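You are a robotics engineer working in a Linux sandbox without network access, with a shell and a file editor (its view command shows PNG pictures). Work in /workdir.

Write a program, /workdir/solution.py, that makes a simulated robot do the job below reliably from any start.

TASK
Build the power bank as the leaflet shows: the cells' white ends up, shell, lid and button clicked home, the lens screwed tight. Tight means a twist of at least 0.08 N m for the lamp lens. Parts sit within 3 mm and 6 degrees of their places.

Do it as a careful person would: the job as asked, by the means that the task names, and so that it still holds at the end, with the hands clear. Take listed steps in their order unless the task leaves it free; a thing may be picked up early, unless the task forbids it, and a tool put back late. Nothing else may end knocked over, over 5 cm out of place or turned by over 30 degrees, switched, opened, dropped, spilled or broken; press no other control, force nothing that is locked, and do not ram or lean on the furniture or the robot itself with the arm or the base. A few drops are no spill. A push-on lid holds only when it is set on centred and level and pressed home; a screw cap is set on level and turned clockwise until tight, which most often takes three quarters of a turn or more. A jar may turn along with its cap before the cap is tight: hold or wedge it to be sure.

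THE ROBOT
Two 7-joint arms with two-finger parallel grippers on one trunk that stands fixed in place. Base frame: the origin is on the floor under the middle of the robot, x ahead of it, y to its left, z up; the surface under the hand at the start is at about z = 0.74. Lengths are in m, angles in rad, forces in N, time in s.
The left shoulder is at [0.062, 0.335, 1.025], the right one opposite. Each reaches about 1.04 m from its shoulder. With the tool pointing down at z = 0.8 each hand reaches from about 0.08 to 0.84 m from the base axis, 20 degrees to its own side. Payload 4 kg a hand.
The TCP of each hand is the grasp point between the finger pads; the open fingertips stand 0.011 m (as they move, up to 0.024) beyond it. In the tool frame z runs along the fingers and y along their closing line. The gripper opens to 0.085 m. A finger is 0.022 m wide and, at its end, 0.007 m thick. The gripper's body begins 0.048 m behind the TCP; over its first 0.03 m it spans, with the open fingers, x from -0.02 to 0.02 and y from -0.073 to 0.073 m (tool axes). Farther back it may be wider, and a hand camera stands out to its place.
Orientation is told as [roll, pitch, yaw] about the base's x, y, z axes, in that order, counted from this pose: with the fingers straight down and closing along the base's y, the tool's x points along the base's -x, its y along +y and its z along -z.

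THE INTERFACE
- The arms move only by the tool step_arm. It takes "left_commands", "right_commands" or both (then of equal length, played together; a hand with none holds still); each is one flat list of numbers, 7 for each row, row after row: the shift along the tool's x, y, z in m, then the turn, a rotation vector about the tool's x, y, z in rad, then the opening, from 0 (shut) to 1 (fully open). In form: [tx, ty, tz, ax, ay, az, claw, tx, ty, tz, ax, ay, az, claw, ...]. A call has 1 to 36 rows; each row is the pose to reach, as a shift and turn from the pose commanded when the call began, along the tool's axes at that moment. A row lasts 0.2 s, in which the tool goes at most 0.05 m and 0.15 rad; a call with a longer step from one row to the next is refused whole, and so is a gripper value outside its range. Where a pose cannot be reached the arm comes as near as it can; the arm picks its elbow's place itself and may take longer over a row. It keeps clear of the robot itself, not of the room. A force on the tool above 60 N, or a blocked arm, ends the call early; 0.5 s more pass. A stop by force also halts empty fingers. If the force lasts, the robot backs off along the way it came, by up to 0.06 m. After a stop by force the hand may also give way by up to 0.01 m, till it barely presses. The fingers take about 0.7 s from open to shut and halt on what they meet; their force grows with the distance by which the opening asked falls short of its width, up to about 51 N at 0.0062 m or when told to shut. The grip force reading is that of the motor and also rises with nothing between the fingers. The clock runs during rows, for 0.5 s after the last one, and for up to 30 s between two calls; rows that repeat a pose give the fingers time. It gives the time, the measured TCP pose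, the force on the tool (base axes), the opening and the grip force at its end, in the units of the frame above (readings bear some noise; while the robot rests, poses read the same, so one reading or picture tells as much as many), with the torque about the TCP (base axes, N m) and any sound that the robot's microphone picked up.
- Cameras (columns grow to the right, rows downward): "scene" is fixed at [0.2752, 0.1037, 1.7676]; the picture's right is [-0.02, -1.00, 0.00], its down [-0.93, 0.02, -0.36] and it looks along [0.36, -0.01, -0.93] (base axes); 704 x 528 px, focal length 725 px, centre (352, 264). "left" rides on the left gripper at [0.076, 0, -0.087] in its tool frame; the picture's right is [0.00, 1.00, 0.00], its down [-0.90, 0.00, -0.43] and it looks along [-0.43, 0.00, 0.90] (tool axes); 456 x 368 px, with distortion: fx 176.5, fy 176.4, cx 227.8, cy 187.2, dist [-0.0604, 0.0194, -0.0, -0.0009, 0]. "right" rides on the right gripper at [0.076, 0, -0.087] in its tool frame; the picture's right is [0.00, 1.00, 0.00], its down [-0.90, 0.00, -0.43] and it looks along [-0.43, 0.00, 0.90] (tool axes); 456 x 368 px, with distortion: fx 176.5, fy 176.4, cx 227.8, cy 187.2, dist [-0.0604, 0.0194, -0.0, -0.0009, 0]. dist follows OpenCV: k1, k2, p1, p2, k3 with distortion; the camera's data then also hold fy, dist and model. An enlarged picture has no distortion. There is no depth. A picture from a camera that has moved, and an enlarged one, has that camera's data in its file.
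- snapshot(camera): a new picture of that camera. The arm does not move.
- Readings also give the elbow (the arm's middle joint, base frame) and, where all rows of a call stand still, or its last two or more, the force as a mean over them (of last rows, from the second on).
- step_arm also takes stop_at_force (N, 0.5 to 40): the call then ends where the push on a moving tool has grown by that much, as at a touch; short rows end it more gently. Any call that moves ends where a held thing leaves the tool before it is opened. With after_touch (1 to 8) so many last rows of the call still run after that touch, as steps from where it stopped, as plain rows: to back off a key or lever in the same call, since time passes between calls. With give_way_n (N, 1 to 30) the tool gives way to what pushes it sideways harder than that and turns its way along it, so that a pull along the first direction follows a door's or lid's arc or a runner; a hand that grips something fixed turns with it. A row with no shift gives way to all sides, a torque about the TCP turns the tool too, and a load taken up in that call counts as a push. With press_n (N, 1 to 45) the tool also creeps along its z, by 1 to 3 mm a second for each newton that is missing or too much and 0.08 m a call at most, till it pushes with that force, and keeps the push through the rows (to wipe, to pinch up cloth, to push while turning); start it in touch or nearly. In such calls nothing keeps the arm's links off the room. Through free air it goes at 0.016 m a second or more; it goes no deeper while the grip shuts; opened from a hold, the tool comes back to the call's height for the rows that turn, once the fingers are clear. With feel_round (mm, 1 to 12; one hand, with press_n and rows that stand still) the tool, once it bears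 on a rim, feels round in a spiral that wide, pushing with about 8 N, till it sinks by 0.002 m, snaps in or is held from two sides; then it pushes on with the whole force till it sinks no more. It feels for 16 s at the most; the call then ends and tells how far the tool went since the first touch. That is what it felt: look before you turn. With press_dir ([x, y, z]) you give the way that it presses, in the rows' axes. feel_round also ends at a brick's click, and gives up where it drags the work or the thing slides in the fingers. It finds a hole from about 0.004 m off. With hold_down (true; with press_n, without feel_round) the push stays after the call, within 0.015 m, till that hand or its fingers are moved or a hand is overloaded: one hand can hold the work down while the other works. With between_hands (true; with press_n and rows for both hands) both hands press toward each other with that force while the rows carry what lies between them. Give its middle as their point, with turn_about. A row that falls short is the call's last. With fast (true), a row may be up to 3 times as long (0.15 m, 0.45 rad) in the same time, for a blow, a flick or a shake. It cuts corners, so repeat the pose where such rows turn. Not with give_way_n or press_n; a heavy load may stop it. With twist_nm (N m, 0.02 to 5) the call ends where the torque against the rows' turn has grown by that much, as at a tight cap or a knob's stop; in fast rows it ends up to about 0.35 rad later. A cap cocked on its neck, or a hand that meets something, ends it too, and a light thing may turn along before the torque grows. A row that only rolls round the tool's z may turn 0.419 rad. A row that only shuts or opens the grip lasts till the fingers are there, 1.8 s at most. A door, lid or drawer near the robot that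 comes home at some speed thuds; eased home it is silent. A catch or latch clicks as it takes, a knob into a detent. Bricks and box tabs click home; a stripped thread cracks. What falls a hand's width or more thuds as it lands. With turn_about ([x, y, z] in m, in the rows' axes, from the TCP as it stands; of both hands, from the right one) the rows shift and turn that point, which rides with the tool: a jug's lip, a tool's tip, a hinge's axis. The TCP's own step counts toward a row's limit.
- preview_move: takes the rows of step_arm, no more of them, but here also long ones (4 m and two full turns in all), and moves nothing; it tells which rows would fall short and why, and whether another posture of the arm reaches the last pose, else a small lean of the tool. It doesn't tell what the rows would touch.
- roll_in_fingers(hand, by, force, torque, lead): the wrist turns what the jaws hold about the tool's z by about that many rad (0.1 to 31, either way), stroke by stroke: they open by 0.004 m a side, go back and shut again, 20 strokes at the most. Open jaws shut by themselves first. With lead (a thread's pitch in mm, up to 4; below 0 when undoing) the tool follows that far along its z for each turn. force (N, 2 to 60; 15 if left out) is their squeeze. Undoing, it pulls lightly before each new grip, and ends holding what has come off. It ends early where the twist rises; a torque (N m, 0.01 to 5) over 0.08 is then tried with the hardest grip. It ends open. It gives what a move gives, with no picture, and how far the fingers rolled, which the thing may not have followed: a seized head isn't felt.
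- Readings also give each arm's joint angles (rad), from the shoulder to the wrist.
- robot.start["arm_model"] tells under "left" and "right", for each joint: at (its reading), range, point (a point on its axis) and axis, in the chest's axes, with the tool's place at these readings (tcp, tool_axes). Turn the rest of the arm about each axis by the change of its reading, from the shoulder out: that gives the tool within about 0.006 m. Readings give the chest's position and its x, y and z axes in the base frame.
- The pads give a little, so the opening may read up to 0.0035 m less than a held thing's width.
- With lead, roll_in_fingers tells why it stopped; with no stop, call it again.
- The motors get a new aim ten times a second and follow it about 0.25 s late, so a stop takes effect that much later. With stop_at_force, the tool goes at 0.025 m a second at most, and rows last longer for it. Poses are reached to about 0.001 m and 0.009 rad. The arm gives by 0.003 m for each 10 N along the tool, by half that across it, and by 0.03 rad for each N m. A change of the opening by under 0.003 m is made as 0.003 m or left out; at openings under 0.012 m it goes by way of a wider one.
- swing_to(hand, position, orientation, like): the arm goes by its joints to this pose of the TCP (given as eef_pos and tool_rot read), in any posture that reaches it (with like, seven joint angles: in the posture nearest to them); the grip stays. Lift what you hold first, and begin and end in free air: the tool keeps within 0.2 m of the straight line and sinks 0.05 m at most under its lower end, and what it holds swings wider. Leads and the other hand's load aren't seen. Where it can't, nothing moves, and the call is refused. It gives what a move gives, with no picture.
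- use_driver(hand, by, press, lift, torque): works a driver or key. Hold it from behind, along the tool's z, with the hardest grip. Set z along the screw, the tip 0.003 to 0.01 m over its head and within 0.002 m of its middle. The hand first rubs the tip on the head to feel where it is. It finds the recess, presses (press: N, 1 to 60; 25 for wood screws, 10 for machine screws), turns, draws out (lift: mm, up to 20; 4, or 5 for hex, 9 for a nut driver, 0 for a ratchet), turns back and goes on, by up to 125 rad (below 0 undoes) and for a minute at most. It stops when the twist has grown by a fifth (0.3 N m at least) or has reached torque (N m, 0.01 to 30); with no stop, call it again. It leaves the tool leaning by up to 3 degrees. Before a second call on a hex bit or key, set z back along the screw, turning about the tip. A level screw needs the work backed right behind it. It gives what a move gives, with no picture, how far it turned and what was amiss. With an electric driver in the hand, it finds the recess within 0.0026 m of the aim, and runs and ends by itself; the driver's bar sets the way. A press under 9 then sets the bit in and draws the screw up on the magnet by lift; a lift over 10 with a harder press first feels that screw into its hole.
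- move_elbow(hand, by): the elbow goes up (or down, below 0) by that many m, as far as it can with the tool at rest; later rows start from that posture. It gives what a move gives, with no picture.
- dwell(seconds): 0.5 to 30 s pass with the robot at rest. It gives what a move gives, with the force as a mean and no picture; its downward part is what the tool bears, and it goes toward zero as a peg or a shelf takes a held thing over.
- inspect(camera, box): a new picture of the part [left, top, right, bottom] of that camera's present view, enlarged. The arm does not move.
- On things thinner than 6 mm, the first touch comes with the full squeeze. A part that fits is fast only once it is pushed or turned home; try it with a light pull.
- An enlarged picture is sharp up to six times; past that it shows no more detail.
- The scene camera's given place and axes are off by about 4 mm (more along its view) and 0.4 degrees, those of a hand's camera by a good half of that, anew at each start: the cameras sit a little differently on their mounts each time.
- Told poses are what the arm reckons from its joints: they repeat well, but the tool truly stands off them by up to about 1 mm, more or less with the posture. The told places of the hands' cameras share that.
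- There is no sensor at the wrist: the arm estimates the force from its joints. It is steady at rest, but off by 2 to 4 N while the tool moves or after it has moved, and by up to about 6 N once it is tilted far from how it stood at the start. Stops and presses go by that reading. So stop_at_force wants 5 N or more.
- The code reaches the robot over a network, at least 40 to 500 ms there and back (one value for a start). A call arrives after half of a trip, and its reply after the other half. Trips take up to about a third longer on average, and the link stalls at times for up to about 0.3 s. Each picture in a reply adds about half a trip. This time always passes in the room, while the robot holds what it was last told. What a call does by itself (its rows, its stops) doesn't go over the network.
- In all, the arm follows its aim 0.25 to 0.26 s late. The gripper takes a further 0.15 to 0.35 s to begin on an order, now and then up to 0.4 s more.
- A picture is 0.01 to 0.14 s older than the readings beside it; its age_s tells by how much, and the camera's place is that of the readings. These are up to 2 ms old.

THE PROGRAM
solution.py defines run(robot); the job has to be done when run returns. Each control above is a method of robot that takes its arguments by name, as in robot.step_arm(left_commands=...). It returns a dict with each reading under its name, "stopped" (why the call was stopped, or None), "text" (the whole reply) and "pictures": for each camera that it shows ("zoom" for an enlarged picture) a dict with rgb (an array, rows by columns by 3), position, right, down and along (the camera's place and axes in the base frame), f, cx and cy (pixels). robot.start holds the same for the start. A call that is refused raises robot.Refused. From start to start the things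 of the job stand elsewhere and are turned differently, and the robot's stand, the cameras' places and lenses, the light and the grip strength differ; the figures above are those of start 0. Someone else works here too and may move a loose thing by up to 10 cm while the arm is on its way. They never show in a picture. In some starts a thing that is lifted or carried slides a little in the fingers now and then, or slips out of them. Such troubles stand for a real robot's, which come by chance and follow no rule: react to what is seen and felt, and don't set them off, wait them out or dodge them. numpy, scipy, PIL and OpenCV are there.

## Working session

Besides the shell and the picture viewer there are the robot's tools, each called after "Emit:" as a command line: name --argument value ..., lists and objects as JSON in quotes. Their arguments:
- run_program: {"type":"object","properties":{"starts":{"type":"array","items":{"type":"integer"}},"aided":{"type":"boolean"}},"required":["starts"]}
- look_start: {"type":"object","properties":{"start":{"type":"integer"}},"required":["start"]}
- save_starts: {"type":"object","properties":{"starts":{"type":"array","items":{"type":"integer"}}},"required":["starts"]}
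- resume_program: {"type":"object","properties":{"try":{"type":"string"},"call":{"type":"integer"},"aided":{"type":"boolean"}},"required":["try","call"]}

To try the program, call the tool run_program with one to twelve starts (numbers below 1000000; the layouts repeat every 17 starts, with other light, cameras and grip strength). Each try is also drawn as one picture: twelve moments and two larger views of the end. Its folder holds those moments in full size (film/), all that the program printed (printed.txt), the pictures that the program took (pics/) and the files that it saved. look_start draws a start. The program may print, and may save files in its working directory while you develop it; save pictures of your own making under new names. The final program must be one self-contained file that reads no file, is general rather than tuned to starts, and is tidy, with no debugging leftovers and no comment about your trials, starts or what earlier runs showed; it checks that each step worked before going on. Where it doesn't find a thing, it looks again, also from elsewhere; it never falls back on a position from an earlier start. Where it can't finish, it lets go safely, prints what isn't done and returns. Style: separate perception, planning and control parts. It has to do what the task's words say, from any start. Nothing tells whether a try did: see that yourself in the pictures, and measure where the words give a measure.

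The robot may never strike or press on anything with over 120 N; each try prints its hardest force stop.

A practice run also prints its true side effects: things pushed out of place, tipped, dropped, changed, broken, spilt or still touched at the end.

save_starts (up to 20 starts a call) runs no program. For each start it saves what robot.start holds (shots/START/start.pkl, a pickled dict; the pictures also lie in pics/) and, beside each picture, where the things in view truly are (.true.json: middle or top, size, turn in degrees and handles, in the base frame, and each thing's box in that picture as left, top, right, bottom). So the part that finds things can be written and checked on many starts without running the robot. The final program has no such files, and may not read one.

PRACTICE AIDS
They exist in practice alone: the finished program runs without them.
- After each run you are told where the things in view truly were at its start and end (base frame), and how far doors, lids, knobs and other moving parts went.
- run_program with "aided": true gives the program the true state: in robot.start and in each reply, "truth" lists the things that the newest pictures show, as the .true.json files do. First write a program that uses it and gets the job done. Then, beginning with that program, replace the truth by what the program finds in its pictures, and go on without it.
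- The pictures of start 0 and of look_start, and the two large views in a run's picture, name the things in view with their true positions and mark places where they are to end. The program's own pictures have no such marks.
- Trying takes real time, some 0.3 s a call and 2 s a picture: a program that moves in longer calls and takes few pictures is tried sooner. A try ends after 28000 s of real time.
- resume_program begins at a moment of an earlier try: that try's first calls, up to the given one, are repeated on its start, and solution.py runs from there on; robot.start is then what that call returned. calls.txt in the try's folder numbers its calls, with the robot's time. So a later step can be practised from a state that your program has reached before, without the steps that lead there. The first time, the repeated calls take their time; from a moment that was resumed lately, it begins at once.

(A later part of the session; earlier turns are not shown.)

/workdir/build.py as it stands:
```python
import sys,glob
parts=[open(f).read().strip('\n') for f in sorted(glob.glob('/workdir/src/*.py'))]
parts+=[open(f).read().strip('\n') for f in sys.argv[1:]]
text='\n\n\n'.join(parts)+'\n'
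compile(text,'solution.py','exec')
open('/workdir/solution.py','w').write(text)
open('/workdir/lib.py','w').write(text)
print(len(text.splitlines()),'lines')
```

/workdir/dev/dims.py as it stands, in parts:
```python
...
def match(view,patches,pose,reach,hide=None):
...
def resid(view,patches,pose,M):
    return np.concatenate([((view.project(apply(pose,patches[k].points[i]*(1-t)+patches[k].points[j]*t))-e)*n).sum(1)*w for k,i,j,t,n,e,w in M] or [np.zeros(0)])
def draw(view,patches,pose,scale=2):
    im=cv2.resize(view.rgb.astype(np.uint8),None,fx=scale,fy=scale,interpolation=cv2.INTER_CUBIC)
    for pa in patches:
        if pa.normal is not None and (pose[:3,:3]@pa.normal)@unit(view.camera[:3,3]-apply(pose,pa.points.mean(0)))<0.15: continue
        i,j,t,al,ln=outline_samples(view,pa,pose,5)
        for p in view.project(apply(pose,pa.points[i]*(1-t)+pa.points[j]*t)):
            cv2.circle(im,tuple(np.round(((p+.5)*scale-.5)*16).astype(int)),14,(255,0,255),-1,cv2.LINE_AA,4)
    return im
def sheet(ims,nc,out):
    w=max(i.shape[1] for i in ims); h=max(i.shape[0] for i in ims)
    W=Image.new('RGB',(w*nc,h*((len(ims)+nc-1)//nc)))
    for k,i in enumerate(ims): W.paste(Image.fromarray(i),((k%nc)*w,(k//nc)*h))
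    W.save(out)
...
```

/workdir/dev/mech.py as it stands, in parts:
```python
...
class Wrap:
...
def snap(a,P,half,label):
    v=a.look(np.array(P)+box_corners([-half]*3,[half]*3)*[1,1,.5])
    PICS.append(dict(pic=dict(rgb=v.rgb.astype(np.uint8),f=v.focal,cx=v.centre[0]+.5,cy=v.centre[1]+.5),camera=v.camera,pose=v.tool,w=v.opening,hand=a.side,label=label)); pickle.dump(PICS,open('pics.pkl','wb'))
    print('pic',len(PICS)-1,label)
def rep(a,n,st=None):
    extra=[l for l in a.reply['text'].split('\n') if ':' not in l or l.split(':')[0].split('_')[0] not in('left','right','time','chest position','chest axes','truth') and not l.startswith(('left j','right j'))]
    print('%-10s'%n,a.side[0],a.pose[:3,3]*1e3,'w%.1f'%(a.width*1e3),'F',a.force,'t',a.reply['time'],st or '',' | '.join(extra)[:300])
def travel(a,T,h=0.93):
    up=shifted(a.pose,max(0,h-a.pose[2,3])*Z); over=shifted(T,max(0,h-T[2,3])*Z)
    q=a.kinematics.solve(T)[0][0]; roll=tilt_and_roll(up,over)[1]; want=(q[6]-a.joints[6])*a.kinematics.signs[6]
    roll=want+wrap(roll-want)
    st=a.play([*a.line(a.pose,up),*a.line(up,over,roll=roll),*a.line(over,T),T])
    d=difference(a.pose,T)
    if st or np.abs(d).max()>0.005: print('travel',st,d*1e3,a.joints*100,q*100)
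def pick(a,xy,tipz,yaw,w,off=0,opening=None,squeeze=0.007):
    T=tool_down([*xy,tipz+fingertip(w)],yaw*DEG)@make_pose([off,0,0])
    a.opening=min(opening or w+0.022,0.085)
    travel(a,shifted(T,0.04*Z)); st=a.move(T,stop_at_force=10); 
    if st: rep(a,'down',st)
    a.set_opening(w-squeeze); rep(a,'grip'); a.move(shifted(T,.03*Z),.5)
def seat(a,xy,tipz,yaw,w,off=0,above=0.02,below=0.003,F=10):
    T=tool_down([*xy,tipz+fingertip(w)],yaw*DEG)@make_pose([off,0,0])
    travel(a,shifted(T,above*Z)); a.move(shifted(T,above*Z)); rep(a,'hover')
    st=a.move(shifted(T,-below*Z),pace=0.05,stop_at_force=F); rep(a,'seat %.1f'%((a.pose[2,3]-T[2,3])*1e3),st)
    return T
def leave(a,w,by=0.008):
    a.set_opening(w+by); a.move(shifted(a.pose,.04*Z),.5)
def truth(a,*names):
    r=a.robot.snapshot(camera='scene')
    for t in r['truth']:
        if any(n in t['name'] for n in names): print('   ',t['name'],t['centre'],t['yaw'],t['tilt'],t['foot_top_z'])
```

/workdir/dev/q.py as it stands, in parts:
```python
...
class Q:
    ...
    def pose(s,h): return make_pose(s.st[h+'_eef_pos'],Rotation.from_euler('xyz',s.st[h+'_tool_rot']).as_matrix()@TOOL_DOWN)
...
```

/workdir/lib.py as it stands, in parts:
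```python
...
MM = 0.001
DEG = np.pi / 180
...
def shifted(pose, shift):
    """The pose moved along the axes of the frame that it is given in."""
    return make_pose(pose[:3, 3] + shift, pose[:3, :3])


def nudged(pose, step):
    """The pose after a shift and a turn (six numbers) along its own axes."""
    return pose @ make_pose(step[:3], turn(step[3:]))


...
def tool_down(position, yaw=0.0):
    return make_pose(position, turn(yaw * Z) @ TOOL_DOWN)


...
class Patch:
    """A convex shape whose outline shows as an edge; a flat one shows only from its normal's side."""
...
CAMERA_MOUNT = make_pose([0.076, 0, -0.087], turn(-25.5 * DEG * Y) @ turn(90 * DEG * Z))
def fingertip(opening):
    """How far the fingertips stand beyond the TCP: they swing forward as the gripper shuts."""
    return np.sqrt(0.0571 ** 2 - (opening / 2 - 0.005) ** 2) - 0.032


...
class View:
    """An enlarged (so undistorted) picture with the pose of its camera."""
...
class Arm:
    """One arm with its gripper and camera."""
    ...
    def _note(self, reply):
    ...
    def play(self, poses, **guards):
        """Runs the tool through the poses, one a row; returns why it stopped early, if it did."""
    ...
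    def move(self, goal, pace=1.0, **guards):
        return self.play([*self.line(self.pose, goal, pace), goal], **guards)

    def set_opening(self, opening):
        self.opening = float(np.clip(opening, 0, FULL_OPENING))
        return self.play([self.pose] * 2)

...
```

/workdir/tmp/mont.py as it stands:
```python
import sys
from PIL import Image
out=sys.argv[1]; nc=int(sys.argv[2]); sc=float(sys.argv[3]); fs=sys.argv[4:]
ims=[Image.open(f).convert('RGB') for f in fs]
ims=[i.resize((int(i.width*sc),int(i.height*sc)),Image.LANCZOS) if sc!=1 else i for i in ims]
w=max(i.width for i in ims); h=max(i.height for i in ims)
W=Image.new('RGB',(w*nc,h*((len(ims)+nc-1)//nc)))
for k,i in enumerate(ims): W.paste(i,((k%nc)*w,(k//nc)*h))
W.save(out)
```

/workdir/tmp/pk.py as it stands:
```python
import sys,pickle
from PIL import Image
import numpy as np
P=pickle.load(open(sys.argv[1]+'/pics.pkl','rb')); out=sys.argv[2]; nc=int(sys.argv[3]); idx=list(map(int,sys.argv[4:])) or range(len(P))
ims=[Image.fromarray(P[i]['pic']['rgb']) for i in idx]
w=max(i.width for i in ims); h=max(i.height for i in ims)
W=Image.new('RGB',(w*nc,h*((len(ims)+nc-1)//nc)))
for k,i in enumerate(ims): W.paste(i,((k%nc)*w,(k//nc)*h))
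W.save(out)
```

```bash
cd /workdir && cat > dev/m2.py <<'E'
def run(robot):
    robot=Wrap(robot); L,R=Arm(robot,'left'),Arm(robot,'right')
    H=np.array([.595,.080])
    travel(L,tool_down([0.40,0.45,1.05],-90*DEG))
    pick(R,(0.685,-0.08),0.754+0.003,90,0.016); snap(R,R.pose[:3,3]+[0,0,-.025],.04,'board in hand')
    seat(R,H,0.820+0.003,90,0.016); leave(R,.016,.015); snap(R,[*H,.82],.045,'board')
    truth(R,'board','cover')
    pick(R,(0.565,-0.085),0.82-0.025,86,0.056,opening=.085); snap(R,R.pose[:3,3]+[0,0,-.01],.055,'shell in hand')
    T=seat(R,H,0.832-0.025,90,0.056,above=0.08); truth(R,'shell')
    for F in (15,25,35,45):
        st=R.play([R.pose]*8,press_n=F); rep(R,'press %d %.1f'%(F,(R.pose[2,3]-T[2,3])*1e3),st)
        if 'click' in R.reply['text']: break
    print(R.reply['text'][:1500])
    leave(R,.056,.02); snap(R,[*H,.83],.055,'shell'); truth(R,'shell','holder')
    pick(R,(0.704,-0.23),0.746+0.003,82,0.056,opening=.085); snap(R,R.pose[:3,3]+[0,0,-.01],.055,'lid in hand')
    T=seat(R,H,0.828+0.006,90,0.056); truth(R,'lid')
E
python3 build.py dev/mech.py dev/m2.py; tail -3 runs/007_start13/calls.txt | cut -c1-200
```

```text
390 lines
86 207.5 s step_arm
87 207.7 s inspect
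88 208.0 s snapshot
```

Emit:
resume_program --try "007_start13" --call 88 --aided true

```text
start 13: the program ran to its end; ended at 296 s after 41 calls; force stops 0; side effects: pb lid is still touched; picture: runs/008_start13/film.png
truly, at the start (base frame, m): lithium cell middle [0.491, 0.112, 0.778], turned -79.0 degrees; lithium cell middle [0.487, 0.338, 0.778], turned -4.0 degrees; lithium cell middle [0.499, 0.282, 0.778], turned -32.0 degrees; lithium cell middle [0.739, -0.026, 0.778], turned -148.0 degrees; lithium cell middle [0.68, 0.131, 0.778], turned 11.0 degrees; lithium cell middle [0.646, 0.361, 0.778], turned -17.0 degrees; contact cover middle [0.629, 0.228, 0.755], turned 167.0 degrees; charging board middle [0.685, -0.08, 0.759], turned -90.0 degrees; power bank shell middle [0.565, -0.085, 0.783], turned -94.0 degrees; power bank lid middle [0.704, -0.23, 0.756], turned -98.0 degrees; power button middle [0.433, -0.196, 0.747], turned 24.0 degrees; lamp lens middle [0.582, -0.239, 0.755], turned 85.0 degrees; cell holder middle [0.595, 0.08, 0.756], turned -90.0 degrees; green work mat middle [0.61, 0.08, 0.747], turned -90.0 degrees
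truly, at the end (base frame, m): lithium cell middle [0.585, 0.081, 0.783], turned -79.0 degrees; lithium cell middle [0.607, 0.081, 0.783], turned -4.0 degrees; lithium cell middle [0.607, 0.104, 0.784], turned -31.0 degrees; lithium cell middle [0.739, -0.026, 0.778], turned -148.0 degrees; lithium cell middle [0.584, 0.105, 0.783], turned 12.0 degrees; lithium cell middle [0.607, 0.056, 0.783], turned -15.0 degrees; contact cover middle [0.596, 0.08, 0.818], turned -90.0 degrees; charging board middle [0.595, 0.08, 0.825], turned -90.0 degrees; power bank shell middle [0.596, 0.08, 0.795], turned -90.0 degrees; power bank lid middle [0.595, 0.08, 0.84], turned -89.0 degrees; lamp lens middle [0.582, -0.239, 0.755], turned 85.0 degrees; cell holder middle [0.596, 0.08, 0.756], turned -90.0 degrees; green work mat middle [0.61, 0.08, 0.747], turned -90.0 degrees; power bank leaflet middle [0.883, 0.133, 0.873], turned -91.0 degrees; white plug middle [0.377, 0.669, 0.751], turned -90.0 degrees; mini computer middle [0.492, 0.697, 0.774], turned -90.0 degrees
5.   79.6 847. ] w16.0 F [-1.1 -0.1  3.3] t 235.9  
pic 1 board
    contact cover [0.595, 0.08, 0.818] -90.0 0 [0.809, 0.827]
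    charging board [0.595, 0.08, 0.825] -90.0 0 [0.82, 0.831]
travel None [-0.3 -0.8 -1.6  4.   5.  -2. ] [  78.    82.7   63.   136.7  -51.1  111.2 -172.1] [  46.1   77.1   -0.   134.1   -0.   103.  -210.1]
grip       r [565.3 -84.6 815. ] w56.1 F [ 0.3  0.5 -2. ] t 247.0  
pic 2 shell in hand
travel None [-0.2 -0.9  0.9 -7.   3.   0.2] [  81.5  104.4   58.8   65.6  -50.1  152.5 -204. ] [  66.1  104.    -0.    59.9   -0.   150.3 -223.2]
hover      r [595.7  80.  906.8] w56.1 F [ 1.5 -0.3 -0.5] t 252.9  
seat 1.0   r [595.3  80.3 828.3] w56.1 F [0.3 0.9 5. ] t 262.1  
    power bank shell [0.596, 0.08, 0.796] -90.0 0 [0.759, 0.833]
press 15 1.3 r [596.1  80.5 828.6] w56.1 F [-2.6 -0.8 14.2] t 264.6  
press 25 1.0 r [596.2  80.8 828.3] w56.1 F [-4.7 -1.8 24.4] t 266.9  
press 35 -0.2 r [595.7  80.8 827.1] w56.1 F [-9.4 -6.3 34.7] t 269.2  heard: snap
press 45 -1.8 r [595.7  81.4 825.5] w56.1 F [-12.5  -8.2  43.6] t 271.4  
time: 271.4
left_eef_pos: [0.4004, 0.4497, 1.051]
left_tool_rot: [0.0, 0.0, -1.573]
left_force: [1.8, 1.0, -2.6]
left_mean force: [1.83, 1.06, -2.63]
left_wrist_torque: [-0.15, 0.37, -0.13]
left_width: 0.0853
left_gripper_force: 0.0
left_joint angles: [-0.113, 0.136, 0.264, 1.7, -0.037, 1.311, -1.185]
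left_elbow: [0.1179, 0.3421, 1.441]
right_eef_pos: [0.5958, 0.0816, 0.8261]
right_tool_rot: [0.0, -0.012, 1.572]
right_force: [-12.5, -8.2, 43.6]
right_mean force: [-11.52, -7.55, 42.26]
right_wrist_torque: [-0.24, 0.54, 0.14]
right_width: 0.0561
right_gripper_force: 43.1
right_joint angles: [0.836, 1.121, 0.595, 0.778, -0.553, 1.353, -1.988]
right_elbow: [0.3199, -0.052, 1.2048]
right joints allow a turn about the tool's z of: [1.222, -5.585]
chest position: [-0.0011, -0.0004, 1.0247]
chest axes: [[1.0, 0.0, 0.0012], [0.0, 1.0, 0.0003], [-0.0012, -0.0003, 1.0]]
pic 3 shell
    power bank shell [0.596, 0.08, 0.795] -90.0 0 [0.758, 0.832]
    cell holder [0.596, 0.08, 0.756] -90.0 0 [0.746, 0.766]
grip       r [ 704.  -230.   769.7] w56.1 F [ 0.4 -0.3  0.1] t 285.2  
pic 4 lid in hand
travel None [-0.1 -2.  -0.9 -7.   4.   3.2] [  83.3  105.9   57.9   74.2  -50.3  143.1 -201.8] [  66.1  105.5   -0.    67.2   -0.   141.5 -223.2]
hover      r [595.2  80.3 873.9] w56.1 F [ 0.9 -1.1 -0.5] t 292.3  
seat -1.1  r [595.1  80.3 853.2] w56.1 F [1.3 1.1 1.8] t 295.6  
    power bank lid [0.595, 0.08, 0.84] -89.0 0 [0.83, 0.851]
```

```bash
cd /workdir && cat > dev/m3.py <<'E'
def run(robot):
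    robot=Wrap(robot); L,R=Arm(robot,'left'),Arm(robot,'right'); R.opening=.049
    H=np.array([.595,.080])
    z0=R.pose[2,3]
    R.set_opening(.07); R.move(shifted(R.pose,.003*Z)); R.set_opening(.049); truth(R,'lid'); z0=R.pose[2,3]
    st=R.move(shifted(R.pose,-.006*Z),pace=.05,stop_at_force=10); rep(R,'lid %.1f'%((R.pose[2,3]-z0)*1e3),st); truth(R,'lid')
    for F in (15,25,35,45):
        st=R.play([R.pose]*8,press_n=F); rep(R,'press %d %.1f'%(F,(R.pose[2,3]-z0)*1e3),st)
        if 'heard' in R.reply['text']: break
    R.move(shifted(R.pose,.003*Z),.1); rep(R,'relax')
    leave(R,.056,.02); snap(R,[*H,.84],.055,'lid'); truth(R,'lid','holder')
    pick(R,(0.582,-0.239),0.746+0.003,90,0.0275); snap(R,R.pose[:3,3]+[0,0,-.015],.025,'lens in hand')
    T=seat(R,H+[0,.023],0.8427+0.003,90,0.0275,above=.025); truth(R,'lens'); snap(R,R.pose[:3,3]+[0,0,-.02],.03,'lens on')
    for k in range(3):
        r=robot.roll_in_fingers(hand='right',by=12,force=15,torque=.15,lead=2); R._note(r); rep(R,'roll %.1f'%((R.pose[2,3]-T[2,3])*1e3)); print({k:v for k,v in r.items() if not k.startswith(('left','right','text','truth','chest'))}); truth(R,'lens','lid')
        break
    R.opening=R.width; snap(R,R.pose[:3,3]+[0,0,-.02],.03,'lens on')
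E
python3 build.py dev/mech.py dev/m3.py; tail -2 runs/008_start13/calls.txt | cut -c1-200
```

```text
391 lines
128 295.6 s step_arm
129 295.8 s snapshot
```

Emit:
resume_program --try "008_start13" --call 129 --aided true

```text
start 13: the program ran to its end; ended at 393 s after 26 calls; force stops 0; side effects: none; picture: runs/009_start13/film.png
truly, at the start (base frame, m): lithium cell middle [0.491, 0.112, 0.778], turned -79.0 degrees; lithium cell middle [0.487, 0.338, 0.778], turned -4.0 degrees; lithium cell middle [0.499, 0.282, 0.778], turned -32.0 degrees; lithium cell middle [0.739, -0.026, 0.778], turned -148.0 degrees; lithium cell middle [0.68, 0.131, 0.778], turned 11.0 degrees; lithium cell middle [0.646, 0.361, 0.778], turned -17.0 degrees; contact cover middle [0.629, 0.228, 0.755], turned 167.0 degrees; charging board middle [0.685, -0.08, 0.759], turned -90.0 degrees; power bank shell middle [0.565, -0.085, 0.783], turned -94.0 degrees; power bank lid middle [0.704, -0.23, 0.756], turned -98.0 degrees; power button middle [0.433, -0.196, 0.747], turned 24.0 degrees; lamp lens middle [0.582, -0.239, 0.755], turned 85.0 degrees; cell holder middle [0.595, 0.08, 0.756], turned -90.0 degrees; green work mat middle [0.61, 0.08, 0.747], turned -90.0 degrees
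truly, at the end (base frame, m): lithium cell middle [0.606, 0.104, 0.783], turned -32.0 degrees; lithium cell middle [0.739, -0.026, 0.778], turned -148.0 degrees; lithium cell middle [0.583, 0.105, 0.783], turned 11.0 degrees; contact cover middle [0.595, 0.081, 0.818], turned -90.0 degrees; charging board middle [0.595, 0.081, 0.825], turned -90.0 degrees; power bank shell middle [0.595, 0.081, 0.795], turned -90.0 degrees; power bank lid middle [0.595, 0.081, 0.838], turned -90.0 degrees; power button middle [0.433, -0.196, 0.747], turned 24.0 degrees; lamp lens middle [0.595, 0.104, 0.852], turned 117.0 degrees; cell holder middle [0.595, 0.081, 0.756], turned -90.0 degrees; green work mat middle [0.61, 0.08, 0.747], turned -90.0 degrees; power bank leaflet middle [0.883, 0.133, 0.873], turned -91.0 degrees
    power bank lid [0.595, 0.08, 0.839] -90.0 0 [0.828, 0.849]
lid -0.3   r [595.8  80.1 855.3] w56.1 F [-0.5  1.1  7.7] t 302.7  
    power bank lid [0.596, 0.08, 0.839] -90.0 0 [0.828, 0.849]
press 15 -0.7 r [596.1  80.5 854.9] w56.1 F [-2.2 -1.1 15.2] t 305.2  
press 25 -1.6 r [595.8  80.5 854. ] w56.1 F [-6.1 -3.5 24.7] t 307.5  heard: snap
relax      r [595.8  80.6 854. ] w56.1 F [-5.3 -2.8 21. ] t 308.8  
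pic 0 lid
    power bank lid [0.596, 0.081, 0.838] -90.0 0 [0.827, 0.848]
    cell holder [0.596, 0.081, 0.756] -90.0 0 [0.746, 0.766]
grip       r [ 582.  -238.   773.6] w27.9 F [ 0.5 -1.6 -0.5] t 321.6  
pic 1 lens in hand
hover      r [595.  102.5 895.5] w27.9 F [0.1 0.5 0.3] t 328.5  
seat 1.8   r [595.3 103.9 871.9] w27.9 F [-2.4  1.3  5.5] t 332.1  
    lamp lens [0.595, 0.103, 0.854] 85.0 0 [0.844, 0.863]
pic 2 lens on
roll 1.2   r [594.7 102.8 871.3] w41.2 F [ 0.3 -0.8 -0.2] t 392.2  fingers rolled: 12.008 | strokes: 5
{'stopped': None, 'time': 392.2, 'fingers rolled': 12.008, 'strokes': 5, 'pictures': {}}
    power bank lid [0.595, 0.081, 0.838] -90.0 0 [0.827, 0.848]
    lamp lens [0.595, 0.104, 0.852] 117.0 0 [0.842, 0.861]
pic 3 lens on
```

```bash
cd /workdir && cat runs/009_start13/printed.txt | cut -c1-420; python3 tmp/pk.py runs/008_start13 tmp/a.png 5;  python3 tmp/pk.py runs/009_start13 tmp/b.png 5; python3 tmp/pk.py runs/007_start13 tmp/c.png 5 0 2 4 6 7; python3 tmp/mont.py tmp/a.png 1 0.8 tmp/c.png tmp/a.png tmp/b.png
```

```text
    power bank lid [0.595, 0.08, 0.839] -90.0 0 [0.828, 0.849]
lid -0.3   r [595.8  80.1 855.3] w56.1 F [-0.5  1.1  7.7] t 302.7  
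    power bank lid [0.596, 0.08, 0.839] -90.0 0 [0.828, 0.849]
press 15 -0.7 r [596.1  80.5 854.9] w56.1 F [-2.2 -1.1 15.2] t 305.2  
press 25 -1.6 r [595.8  80.5 854. ] w56.1 F [-6.1 -3.5 24.7] t 307.5  heard: snap
relax      r [595.8  80.6 854. ] w56.1 F [-5.3 -2.8 21. ] t 308.8  
pic 0 lid
    power bank lid [0.596, 0.081, 0.838] -90.0 0 [0.827, 0.848]
    cell holder [0.596, 0.081, 0.756] -90.0 0 [0.746, 0.766]
grip       r [ 582.  -238.   773.6] w27.9 F [ 0.5 -1.6 -0.5] t 321.6  
pic 1 lens in hand
hover      r [595.  102.5 895.5] w27.9 F [0.1 0.5 0.3] t 328.5  
seat 1.8   r [595.3 103.9 871.9] w27.9 F [-2.4  1.3  5.5] t 332.1  
    lamp lens [0.595, 0.103, 0.854] 85.0 0 [0.844, 0.863]
pic 2 lens on
roll 1.2   r [594.7 102.8 871.3] w41.2 F [ 0.3 -0.8 -0.2] t 392.2  fingers rolled: 12.008 | strokes: 5
{'stopped': None, 'time': 392.2, 'fingers rolled': 12.008, 'strokes': 5, 'pictures': {}}
    power bank lid [0.595, 0.081, 0.838] -90.0 0 [0.827, 0.848]
    lamp lens [0.595, 0.104, 0.852] 117.0 0 [0.842, 0.861]
pic 3 lens on
```

View /workdir/tmp/a.png

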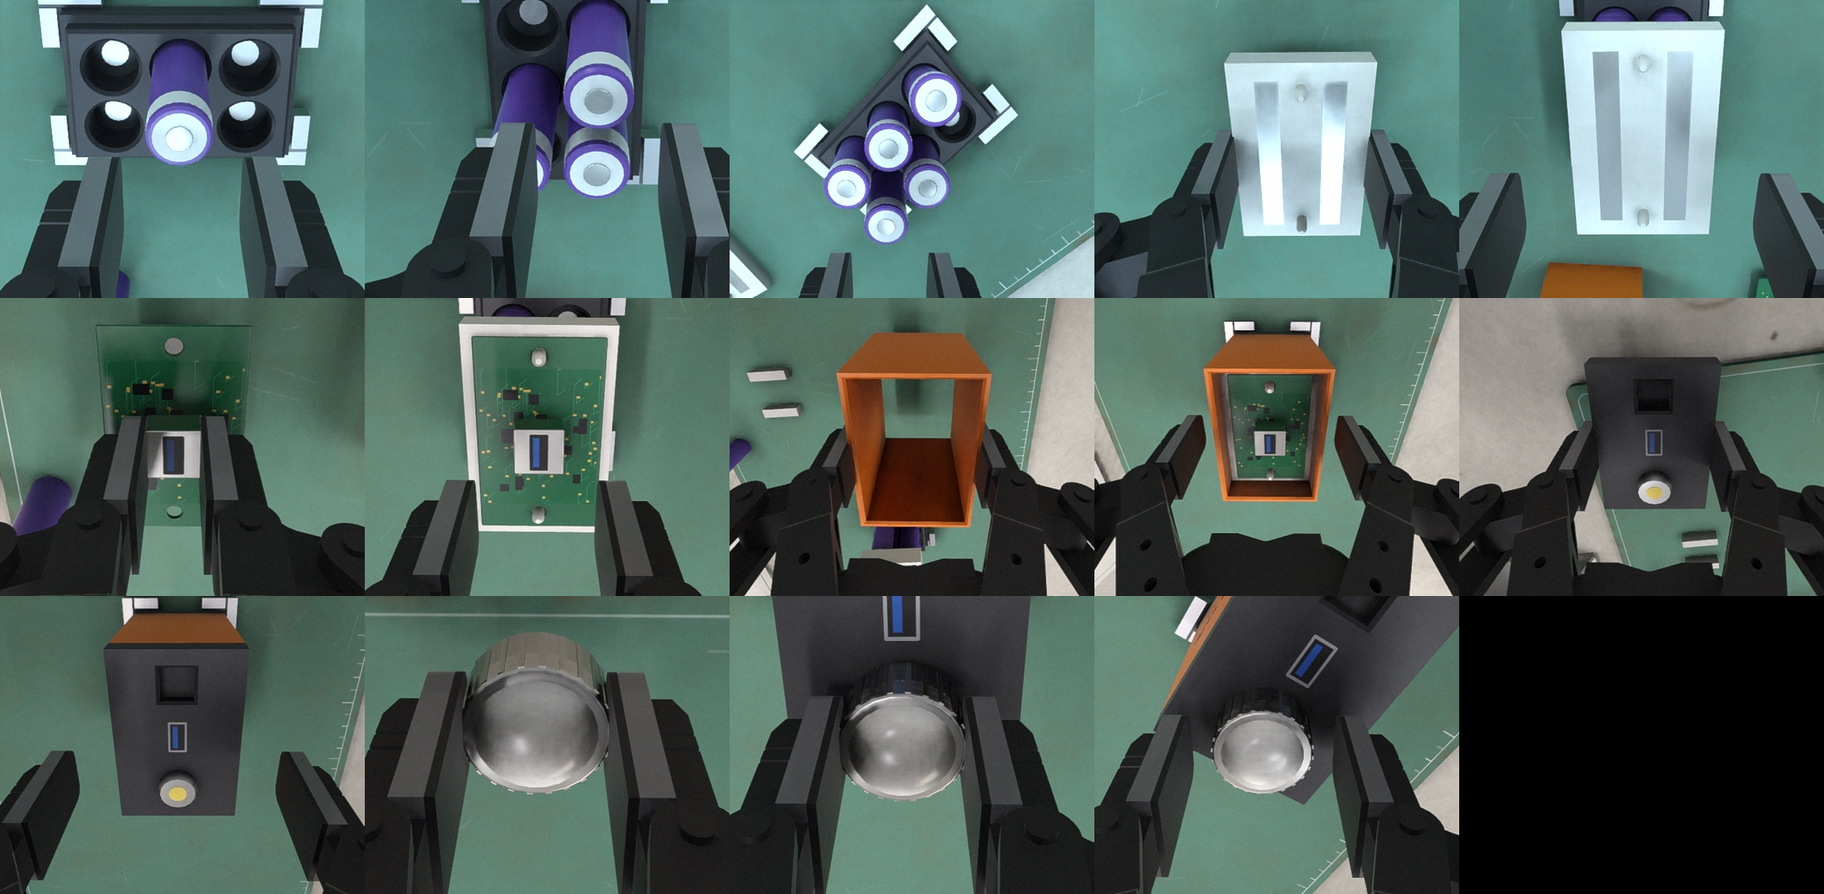

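```bash
cd /workdir && cat > dev/m4.py <<'E'
def run(robot):
    robot=Wrap(robot); L,R=Arm(robot,'left'),Arm(robot,'right'); R.opening=R.width
    H=np.array([.595,.0805]); z0=R.pose[2,3]
    for k in range(3):
        r=robot.roll_in_fingers(hand='right',by=6,force=15,torque=.15,lead=1); R._note(r); rep(R,'roll %.1f'%((R.pose[2,3]-z0)*1e3)); print({k:v for k,v in r.items() if not k.startswith(('left','right','text','truth','chest'))},r['right_wrist_torque']); truth(R,'lens','lid')
        if r['fingers rolled']<5.9: print(r['text']); break
    R.opening=R.width; snap(R,R.pose[:3,3]+[0,0,-.02],.03,'lens on'); R.move(shifted(R.pose,.04*Z))
    pick(R,(0.433,-0.196),0.74+0.009,114,0.014); snap(R,R.pose[:3,3]+[0,0,-.025],.02,'button in hand')
    T=seat(R,H-[0,.027],0.8417-.007+0.009,90,0.014,above=.02); truth(R,'button'); snap(R,R.pose[:3,3]+[0,0,-.025],.025,'button on')
    leave(R,.014); truth(R,'button'); snap(R,[*(H-[0,.027]),.845],.025,'button on')
    R.set_opening(0); T=tool_down([*(H-[0,.027]),.85+fingertip(0)],90*DEG)
    R.move(shifted(T,.01*Z)); st=R.move(shifted(T,-.01*Z),pace=.05,stop_at_force=8); rep(R,'touch %.1f'%((R.pose[2,3]-T[2,3])*1e3),st); truth(R,'button')
    for F in (10,15,25,35,45):
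        st=R.play([R.pose]*8,press_n=F); rep(R,'press %d %.1f'%(F,(R.pose[2,3]-T[2,3])*1e3),st)
        if 'heard' in R.reply['text']: break
    R.move(shifted(R.pose,.05*Z)); R.set_opening(.06); truth(R,'button','lid'); snap(R,[*(H-[0,.027]),.845],.025,'button on')
E
python3 build.py dev/mech.py dev/m4.py; tail -2 runs/009_start13/calls.txt | cut -c1-200
```

```text
390 lines
154 392.4 s snapshot
155 392.6 s inspect
```

Emit:
resume_program --try "009_start13" --call 155 --aided true

```text
start 13: the program ran to its end; ended at 443 s after 28 calls; force stops 0; side effects: none; picture: runs/010_start13/film.png
truly, at the start (base frame, m): lithium cell middle [0.491, 0.112, 0.778], turned -79.0 degrees; lithium cell middle [0.487, 0.338, 0.778], turned -4.0 degrees; lithium cell middle [0.499, 0.282, 0.778], turned -32.0 degrees; lithium cell middle [0.739, -0.026, 0.778], turned -148.0 degrees; lithium cell middle [0.68, 0.131, 0.778], turned 11.0 degrees; lithium cell middle [0.646, 0.361, 0.778], turned -17.0 degrees; contact cover middle [0.629, 0.228, 0.755], turned 167.0 degrees; charging board middle [0.685, -0.08, 0.759], turned -90.0 degrees; power bank shell middle [0.565, -0.085, 0.783], turned -94.0 degrees; power bank lid middle [0.704, -0.23, 0.756], turned -98.0 degrees; power button middle [0.433, -0.196, 0.747], turned 24.0 degrees; lamp lens middle [0.582, -0.239, 0.755], turned 85.0 degrees; cell holder middle [0.595, 0.08, 0.756], turned -90.0 degrees; green work mat middle [0.61, 0.08, 0.747], turned -90.0 degrees
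truly, at the end (base frame, m): lithium cell middle [0.739, -0.026, 0.778], turned -148.0 degrees; power bank shell middle [0.596, 0.081, 0.795], turned -90.0 degrees; power bank lid middle [0.596, 0.081, 0.838], turned -90.0 degrees; power button middle [0.596, 0.054, 0.844], turned 0.0 degrees; lamp lens middle [0.596, 0.104, 0.852], turned 85.0 degrees; cell holder middle [0.596, 0.081, 0.756], turned -90.0 degrees; green work mat middle [0.61, 0.08, 0.747], turned -90.0 degrees; power bank leaflet middle [0.883, 0.133, 0.873], turned -91.0 degrees; white plug middle [0.377, 0.669, 0.751], turned -90.0 degrees; mini computer middle [0.492, 0.697, 0.774], turned -90.0 degrees; white lead middle [0.284, 0.715, 0.749]
 85.0 0 [0.842, 0.861]
time: 405.6
left_eef_pos: [0.4014, 0.4501, 1.0503]
left_tool_rot: [-0.002, 0.0, -1.572]
left_force: [0.8, 0.9, 0.8]
left_mean force: [0.81, 0.91, 0.73]
left_wrist_torque: [-0.2, 0.24, -0.19]
left_width: 0.0853
left_gripper_force: 0.1
left_joint angles: [-0.113, 0.136, 0.264, 1.7, -0.037, 1.311, -1.185]
left_elbow: [0.1179, 0.342, 1.4412]
right_eef_pos: [0.5953, 0.1033, 0.8723]
right_tool_rot: [0.003, -0.009, 1.562]
right_force: [0.6, -1.1, -1.2]
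right_mean force: [0.64, -1.02, -0.84]
right_wrist_torque: [0.06, 0.03, 0.15]
right_width: 0.0412
right_gripper_force: 0.1
right_joint angles: [0.763, 1.105, 0.349, 0.585, -0.321, 1.48, -2.15]
right_elbow: [0.337, -0.0739, 1.2119]
chest position: [-0.0, 0.0, 1.0249]
chest axes: [[1.0, 0.0, 0.0], [0.0, 1.0, 0.0], [0.0, 0.0, 1.0]]
fingers rolled: 0.367
strokes: 2
stopped: the twist at the wrist rose to the torque asked for
pic 0 lens on
grip       r [ 433.3 -196.4  774.1] w14.1 F [-0.1  0.   1.3] t 415.5  
pic 1 button in hand
travel None [ 0.3 -0.4  0.6 -3.   5.   5.2] [  74.4   98.3   36.1   80.3  -30.5  138.9 -204.7] [  62.9   98.9   -0.    76.7   -0.   138.6 -220. ]
hover      r [595.2  53.8 889. ] w14.1 F [-0.8  0.3 -1.4] t 422.2  
seat 5.7   r [595.3  53.4 874.5] w14.1 F [-0.5 -0.4 -0.9] t 425.4 stopped in row 12 (right hand): the force on the tool changed by as much as was asked; the commanded pose now lies on the row's line, as far along as the tool got stopped in row 12 (right hand): the force on the tool changed by as much as was asked; the commanded pose now lies on the row's line, as far along as the tool got
    power button [0.595, 0.054, 0.848] 0.0 0 [0.84, 0.855]
pic 2 button on
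    power button [0.595, 0.054, 0.845] 0.0 0 [0.837, 0.852]
pic 3 button on
touch 0.7  r [595.4  53.6 875.6] w0.0 F [-0.3 -0.9  1. ] t 434.6 stopped in row 9 (right hand): the force on the tool changed by as much as was asked; the commanded pose now lies on the row's line, as far along as the tool got stopped in row 9 (right hand): the force on the tool changed by as much as was asked; the commanded pose now lies on the row's line, as far along as the tool got
    power button [0.596, 0.054, 0.845] 0.0 0 [0.837, 0.852]
press 10 0.3 r [595.9  53.7 875.2] w0.0 F [-2.1 -3.4 10.3] t 437.2  
press 15 -0.9 r [596.1  53.3 874. ] w0.0 F [-3.2 -4.7 15. ] t 439.4  heard: snap
    power bank lid [0.596, 0.081, 0.838] -90.0 0 [0.827, 0.848]
    power button [0.596, 0.054, 0.844] 0.0 0 [0.836, 0.851]
pic 4 button on
```

```bash
cd /workdir && cat runs/010_start13/printed.txt | cut -c1-420 | head -60; python3 tmp/pk.py runs/010_start13 tmp/a.png 5
```

```text
roll 0.2   r [595.3 103.3 872.3] w41.2 F [ 0.6 -1.1 -1.2] t 405.6  fingers rolled: 0.367 | strokes: 2 | stopped: the twist at the wrist rose to the torque asked for
{'stopped': 'the twist at the wrist rose to the torque asked for', 'time': 405.6, 'fingers rolled': 0.367, 'strokes': 2, 'pictures': {}} [0.06, 0.03, 0.15]
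    power bank lid [0.595, 0.08, 0.838] -90.0 0 [0.827, 0.848]
    lamp lens [0.595, 0.103, 0.852] 85.0 0 [0.842, 0.861]
time: 405.6
left_eef_pos: [0.4014, 0.4501, 1.0503]
left_tool_rot: [-0.002, 0.0, -1.572]
left_force: [0.8, 0.9, 0.8]
left_mean force: [0.81, 0.91, 0.73]
left_wrist_torque: [-0.2, 0.24, -0.19]
left_width: 0.0853
left_gripper_force: 0.1
left_joint angles: [-0.113, 0.136, 0.264, 1.7, -0.037, 1.311, -1.185]
left_elbow: [0.1179, 0.342, 1.4412]
right_eef_pos: [0.5953, 0.1033, 0.8723]
right_tool_rot: [0.003, -0.009, 1.562]
right_force: [0.6, -1.1, -1.2]
right_mean force: [0.64, -1.02, -0.84]
right_wrist_torque: [0.06, 0.03, 0.15]
right_width: 0.0412
right_gripper_force: 0.1
right_joint angles: [0.763, 1.105, 0.349, 0.585, -0.321, 1.48, -2.15]
right_elbow: [0.337, -0.0739, 1.2119]
chest position: [-0.0, 0.0, 1.0249]
chest axes: [[1.0, 0.0, 0.0], [0.0, 1.0, 0.0], [0.0, 0.0, 1.0]]
fingers rolled: 0.367
strokes: 2
stopped: the twist at the wrist rose to the torque asked for
pic 0 lens on
grip       r [ 433.3 -196.4  774.1] w14.1 F [-0.1  0.   1.3] t 415.5  
pic 1 button in hand
travel None [ 0.3 -0.4  0.6 -3.   5.   5.2] [  74.4   98.3   36.1   80.3  -30.5  138.9 -204.7] [  62.9   98.9   -0.    76.7   -0.   138.6 -220. ]
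hover      r [595.2  53.8 889. ] w14.1 F [-0.8  0.3 -1.4] t 422.2  
seat 5.7   r [595.3  53.4 874.5] w14.1 F [-0.5 -0.4 -0.9] t 425.4 stopped in row 12 (right hand): the force on the tool changed by as much as was asked; the commanded pose now lies on the row's line, as far along as the tool got stopped in row 12 (right hand): the force on the tool changed by as much as was asked; the commanded pose now lies on the row's line, as far along as the tool got
    power button [0.595, 0.054, 0.848] 0.0 0 [0.84, 0.855]
pic 2 button on
    power button [0.595, 0.054, 0.845] 0.0 0 [0.837, 0.852]
pic 3 button on
touch 0.7  r [595.4  53.6 875.6] w0.0 F [-0.3 -0.9  1. ] t 434.6 stopped in row 9 (right hand): the force on the tool changed by as much as was asked; the commanded pose now lies on the row's line, as far along as the tool got stopped in row 9 (right hand): the force on the tool changed by as much as was asked; the commanded pose now lies on the row's line, as far along as the tool got
    power button [0.596, 0.054, 0.845] 0.0 0 [0.837, 0.852]
press 10 0.3 r [595.9  53.7 875.2] w0.0 F [-2.1 -3.4 10.3] t 437.2  
press 15 -0.9 r [596.1  53.3 874. ] w0.0 F [-3.2 -4.7 15. ] t 439.4  heard: snap
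    power bank lid [0.596, 0.081, 0.838] -90.0 0 [0.827, 0.848]
    power button [0.596, 0.054, 0.844] 0.0 0 [0.836, 0.851]
pic 4 button on
```

View /workdir/tmp/a.png

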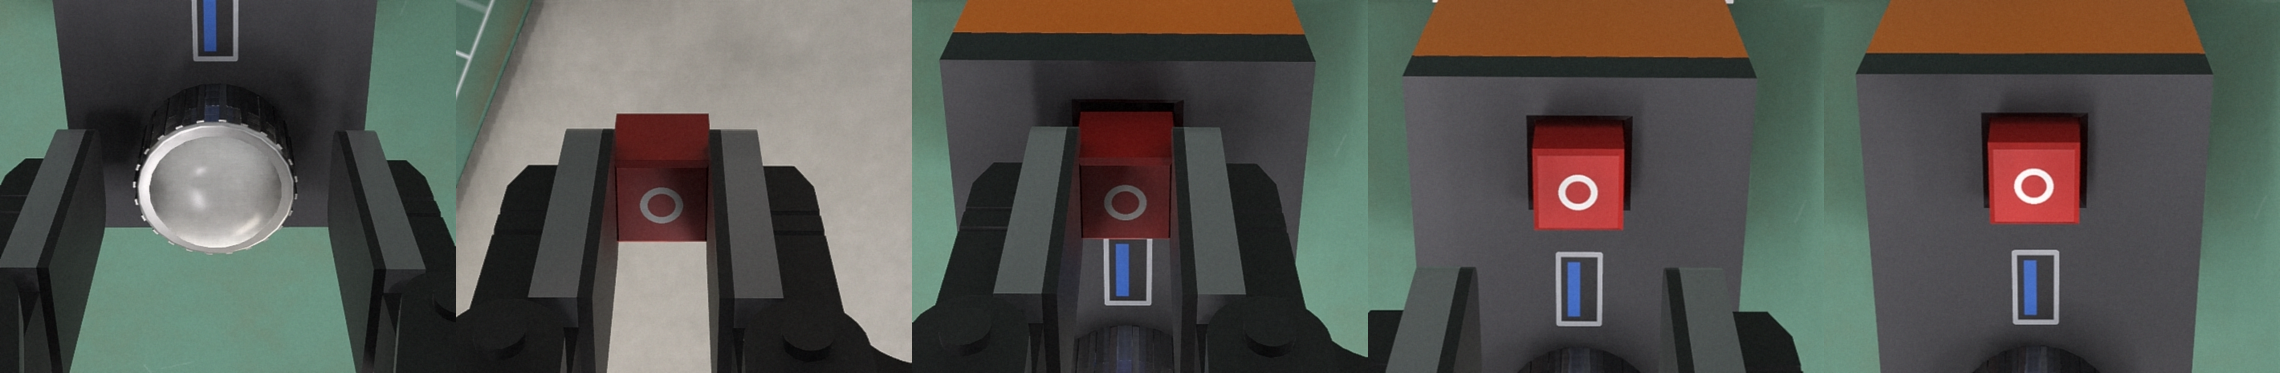

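```bash
cd /workdir
cat > dev/d5.py <<'E'
import sys; sys.path.insert(0,'/workdir/dev')
from dims import *
np.set_printoptions(suppress=True,precision=2,linewidth=150,legacy='1.25')
P=pickle.load(open('runs/006_start13/pics.pkl','rb')); cal=pickle.load(open('tmp/cal13.pkl','rb'))
def tip(w): return 11+np.sqrt(57.1**2-(w/2-5)**2)-43.0
ims=[]
for k in(19,20,21,38,39):
    w=P[k]['w']*1e3; c=cal[P[k]['hand']][:6]
    pads=[Patch(np.array([[11,s*(w/2+y),tip(w)-z] for y in(1.64,6.73) for z in(3.4,37.4)])*MM,'bright',X) for s in(-1,1)]
    x=np.zeros(6)
    for reach in(30,20,12,9,6,4,3):
        v=View(P[k]['pic'],nudged(CAMERA_MOUNT,c+x)); M=match(v,pads,np.eye(4),min(reach,6))
        def f(y):
            v.camera=nudged(CAMERA_MOUNT,c+y*[MM,MM,MM,DEG,DEG,DEG]); return resid(v,pads,np.eye(4),M)
        r=least_squares(f,x/[MM,MM,MM,DEG,DEG,DEG],loss='cauchy',f_scale=reach/5); x=r.x*[MM,MM,MM,DEG,DEG,DEG]
    print(P[k]['hand'],w,r.x,np.sqrt(np.diag(np.linalg.inv(r.jac.T@r.jac)))*.1)
    ims.append(draw(v,pads,np.eye(4),2))
sheet(ims[:2]+ims[3:],2,'tmp/a.png')
E
python3 build.py; python3 dev/d5.py
```

```text
328 lines
left 85.3 [ 0.55  0.53 -0.49  0.23 -0.09  0.52] [0.13 0.13 0.08 0.07 0.05 0.06]
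left 59.2 [ 0.08  0.13 -0.23 -0.   -0.04  0.06] [0.05 0.04 0.01 0.02 0.02 0.01]
left 21.2 [ 0.1   0.1   0.03  0.04 -0.05  0.1 ] [0.06 0.06 0.02 0.03 0.03 0.03]
right 59.2 [ 0.12  0.    0.35  0.11 -0.12  0.27] [0.04 0.04 0.01 0.03 0.02 0.01]
right 85.3 [ 0.46 -0.05  0.16  0.04 -0.12  0.67] [0.15 0.19 0.09 0.1  0.07 0.05]
```

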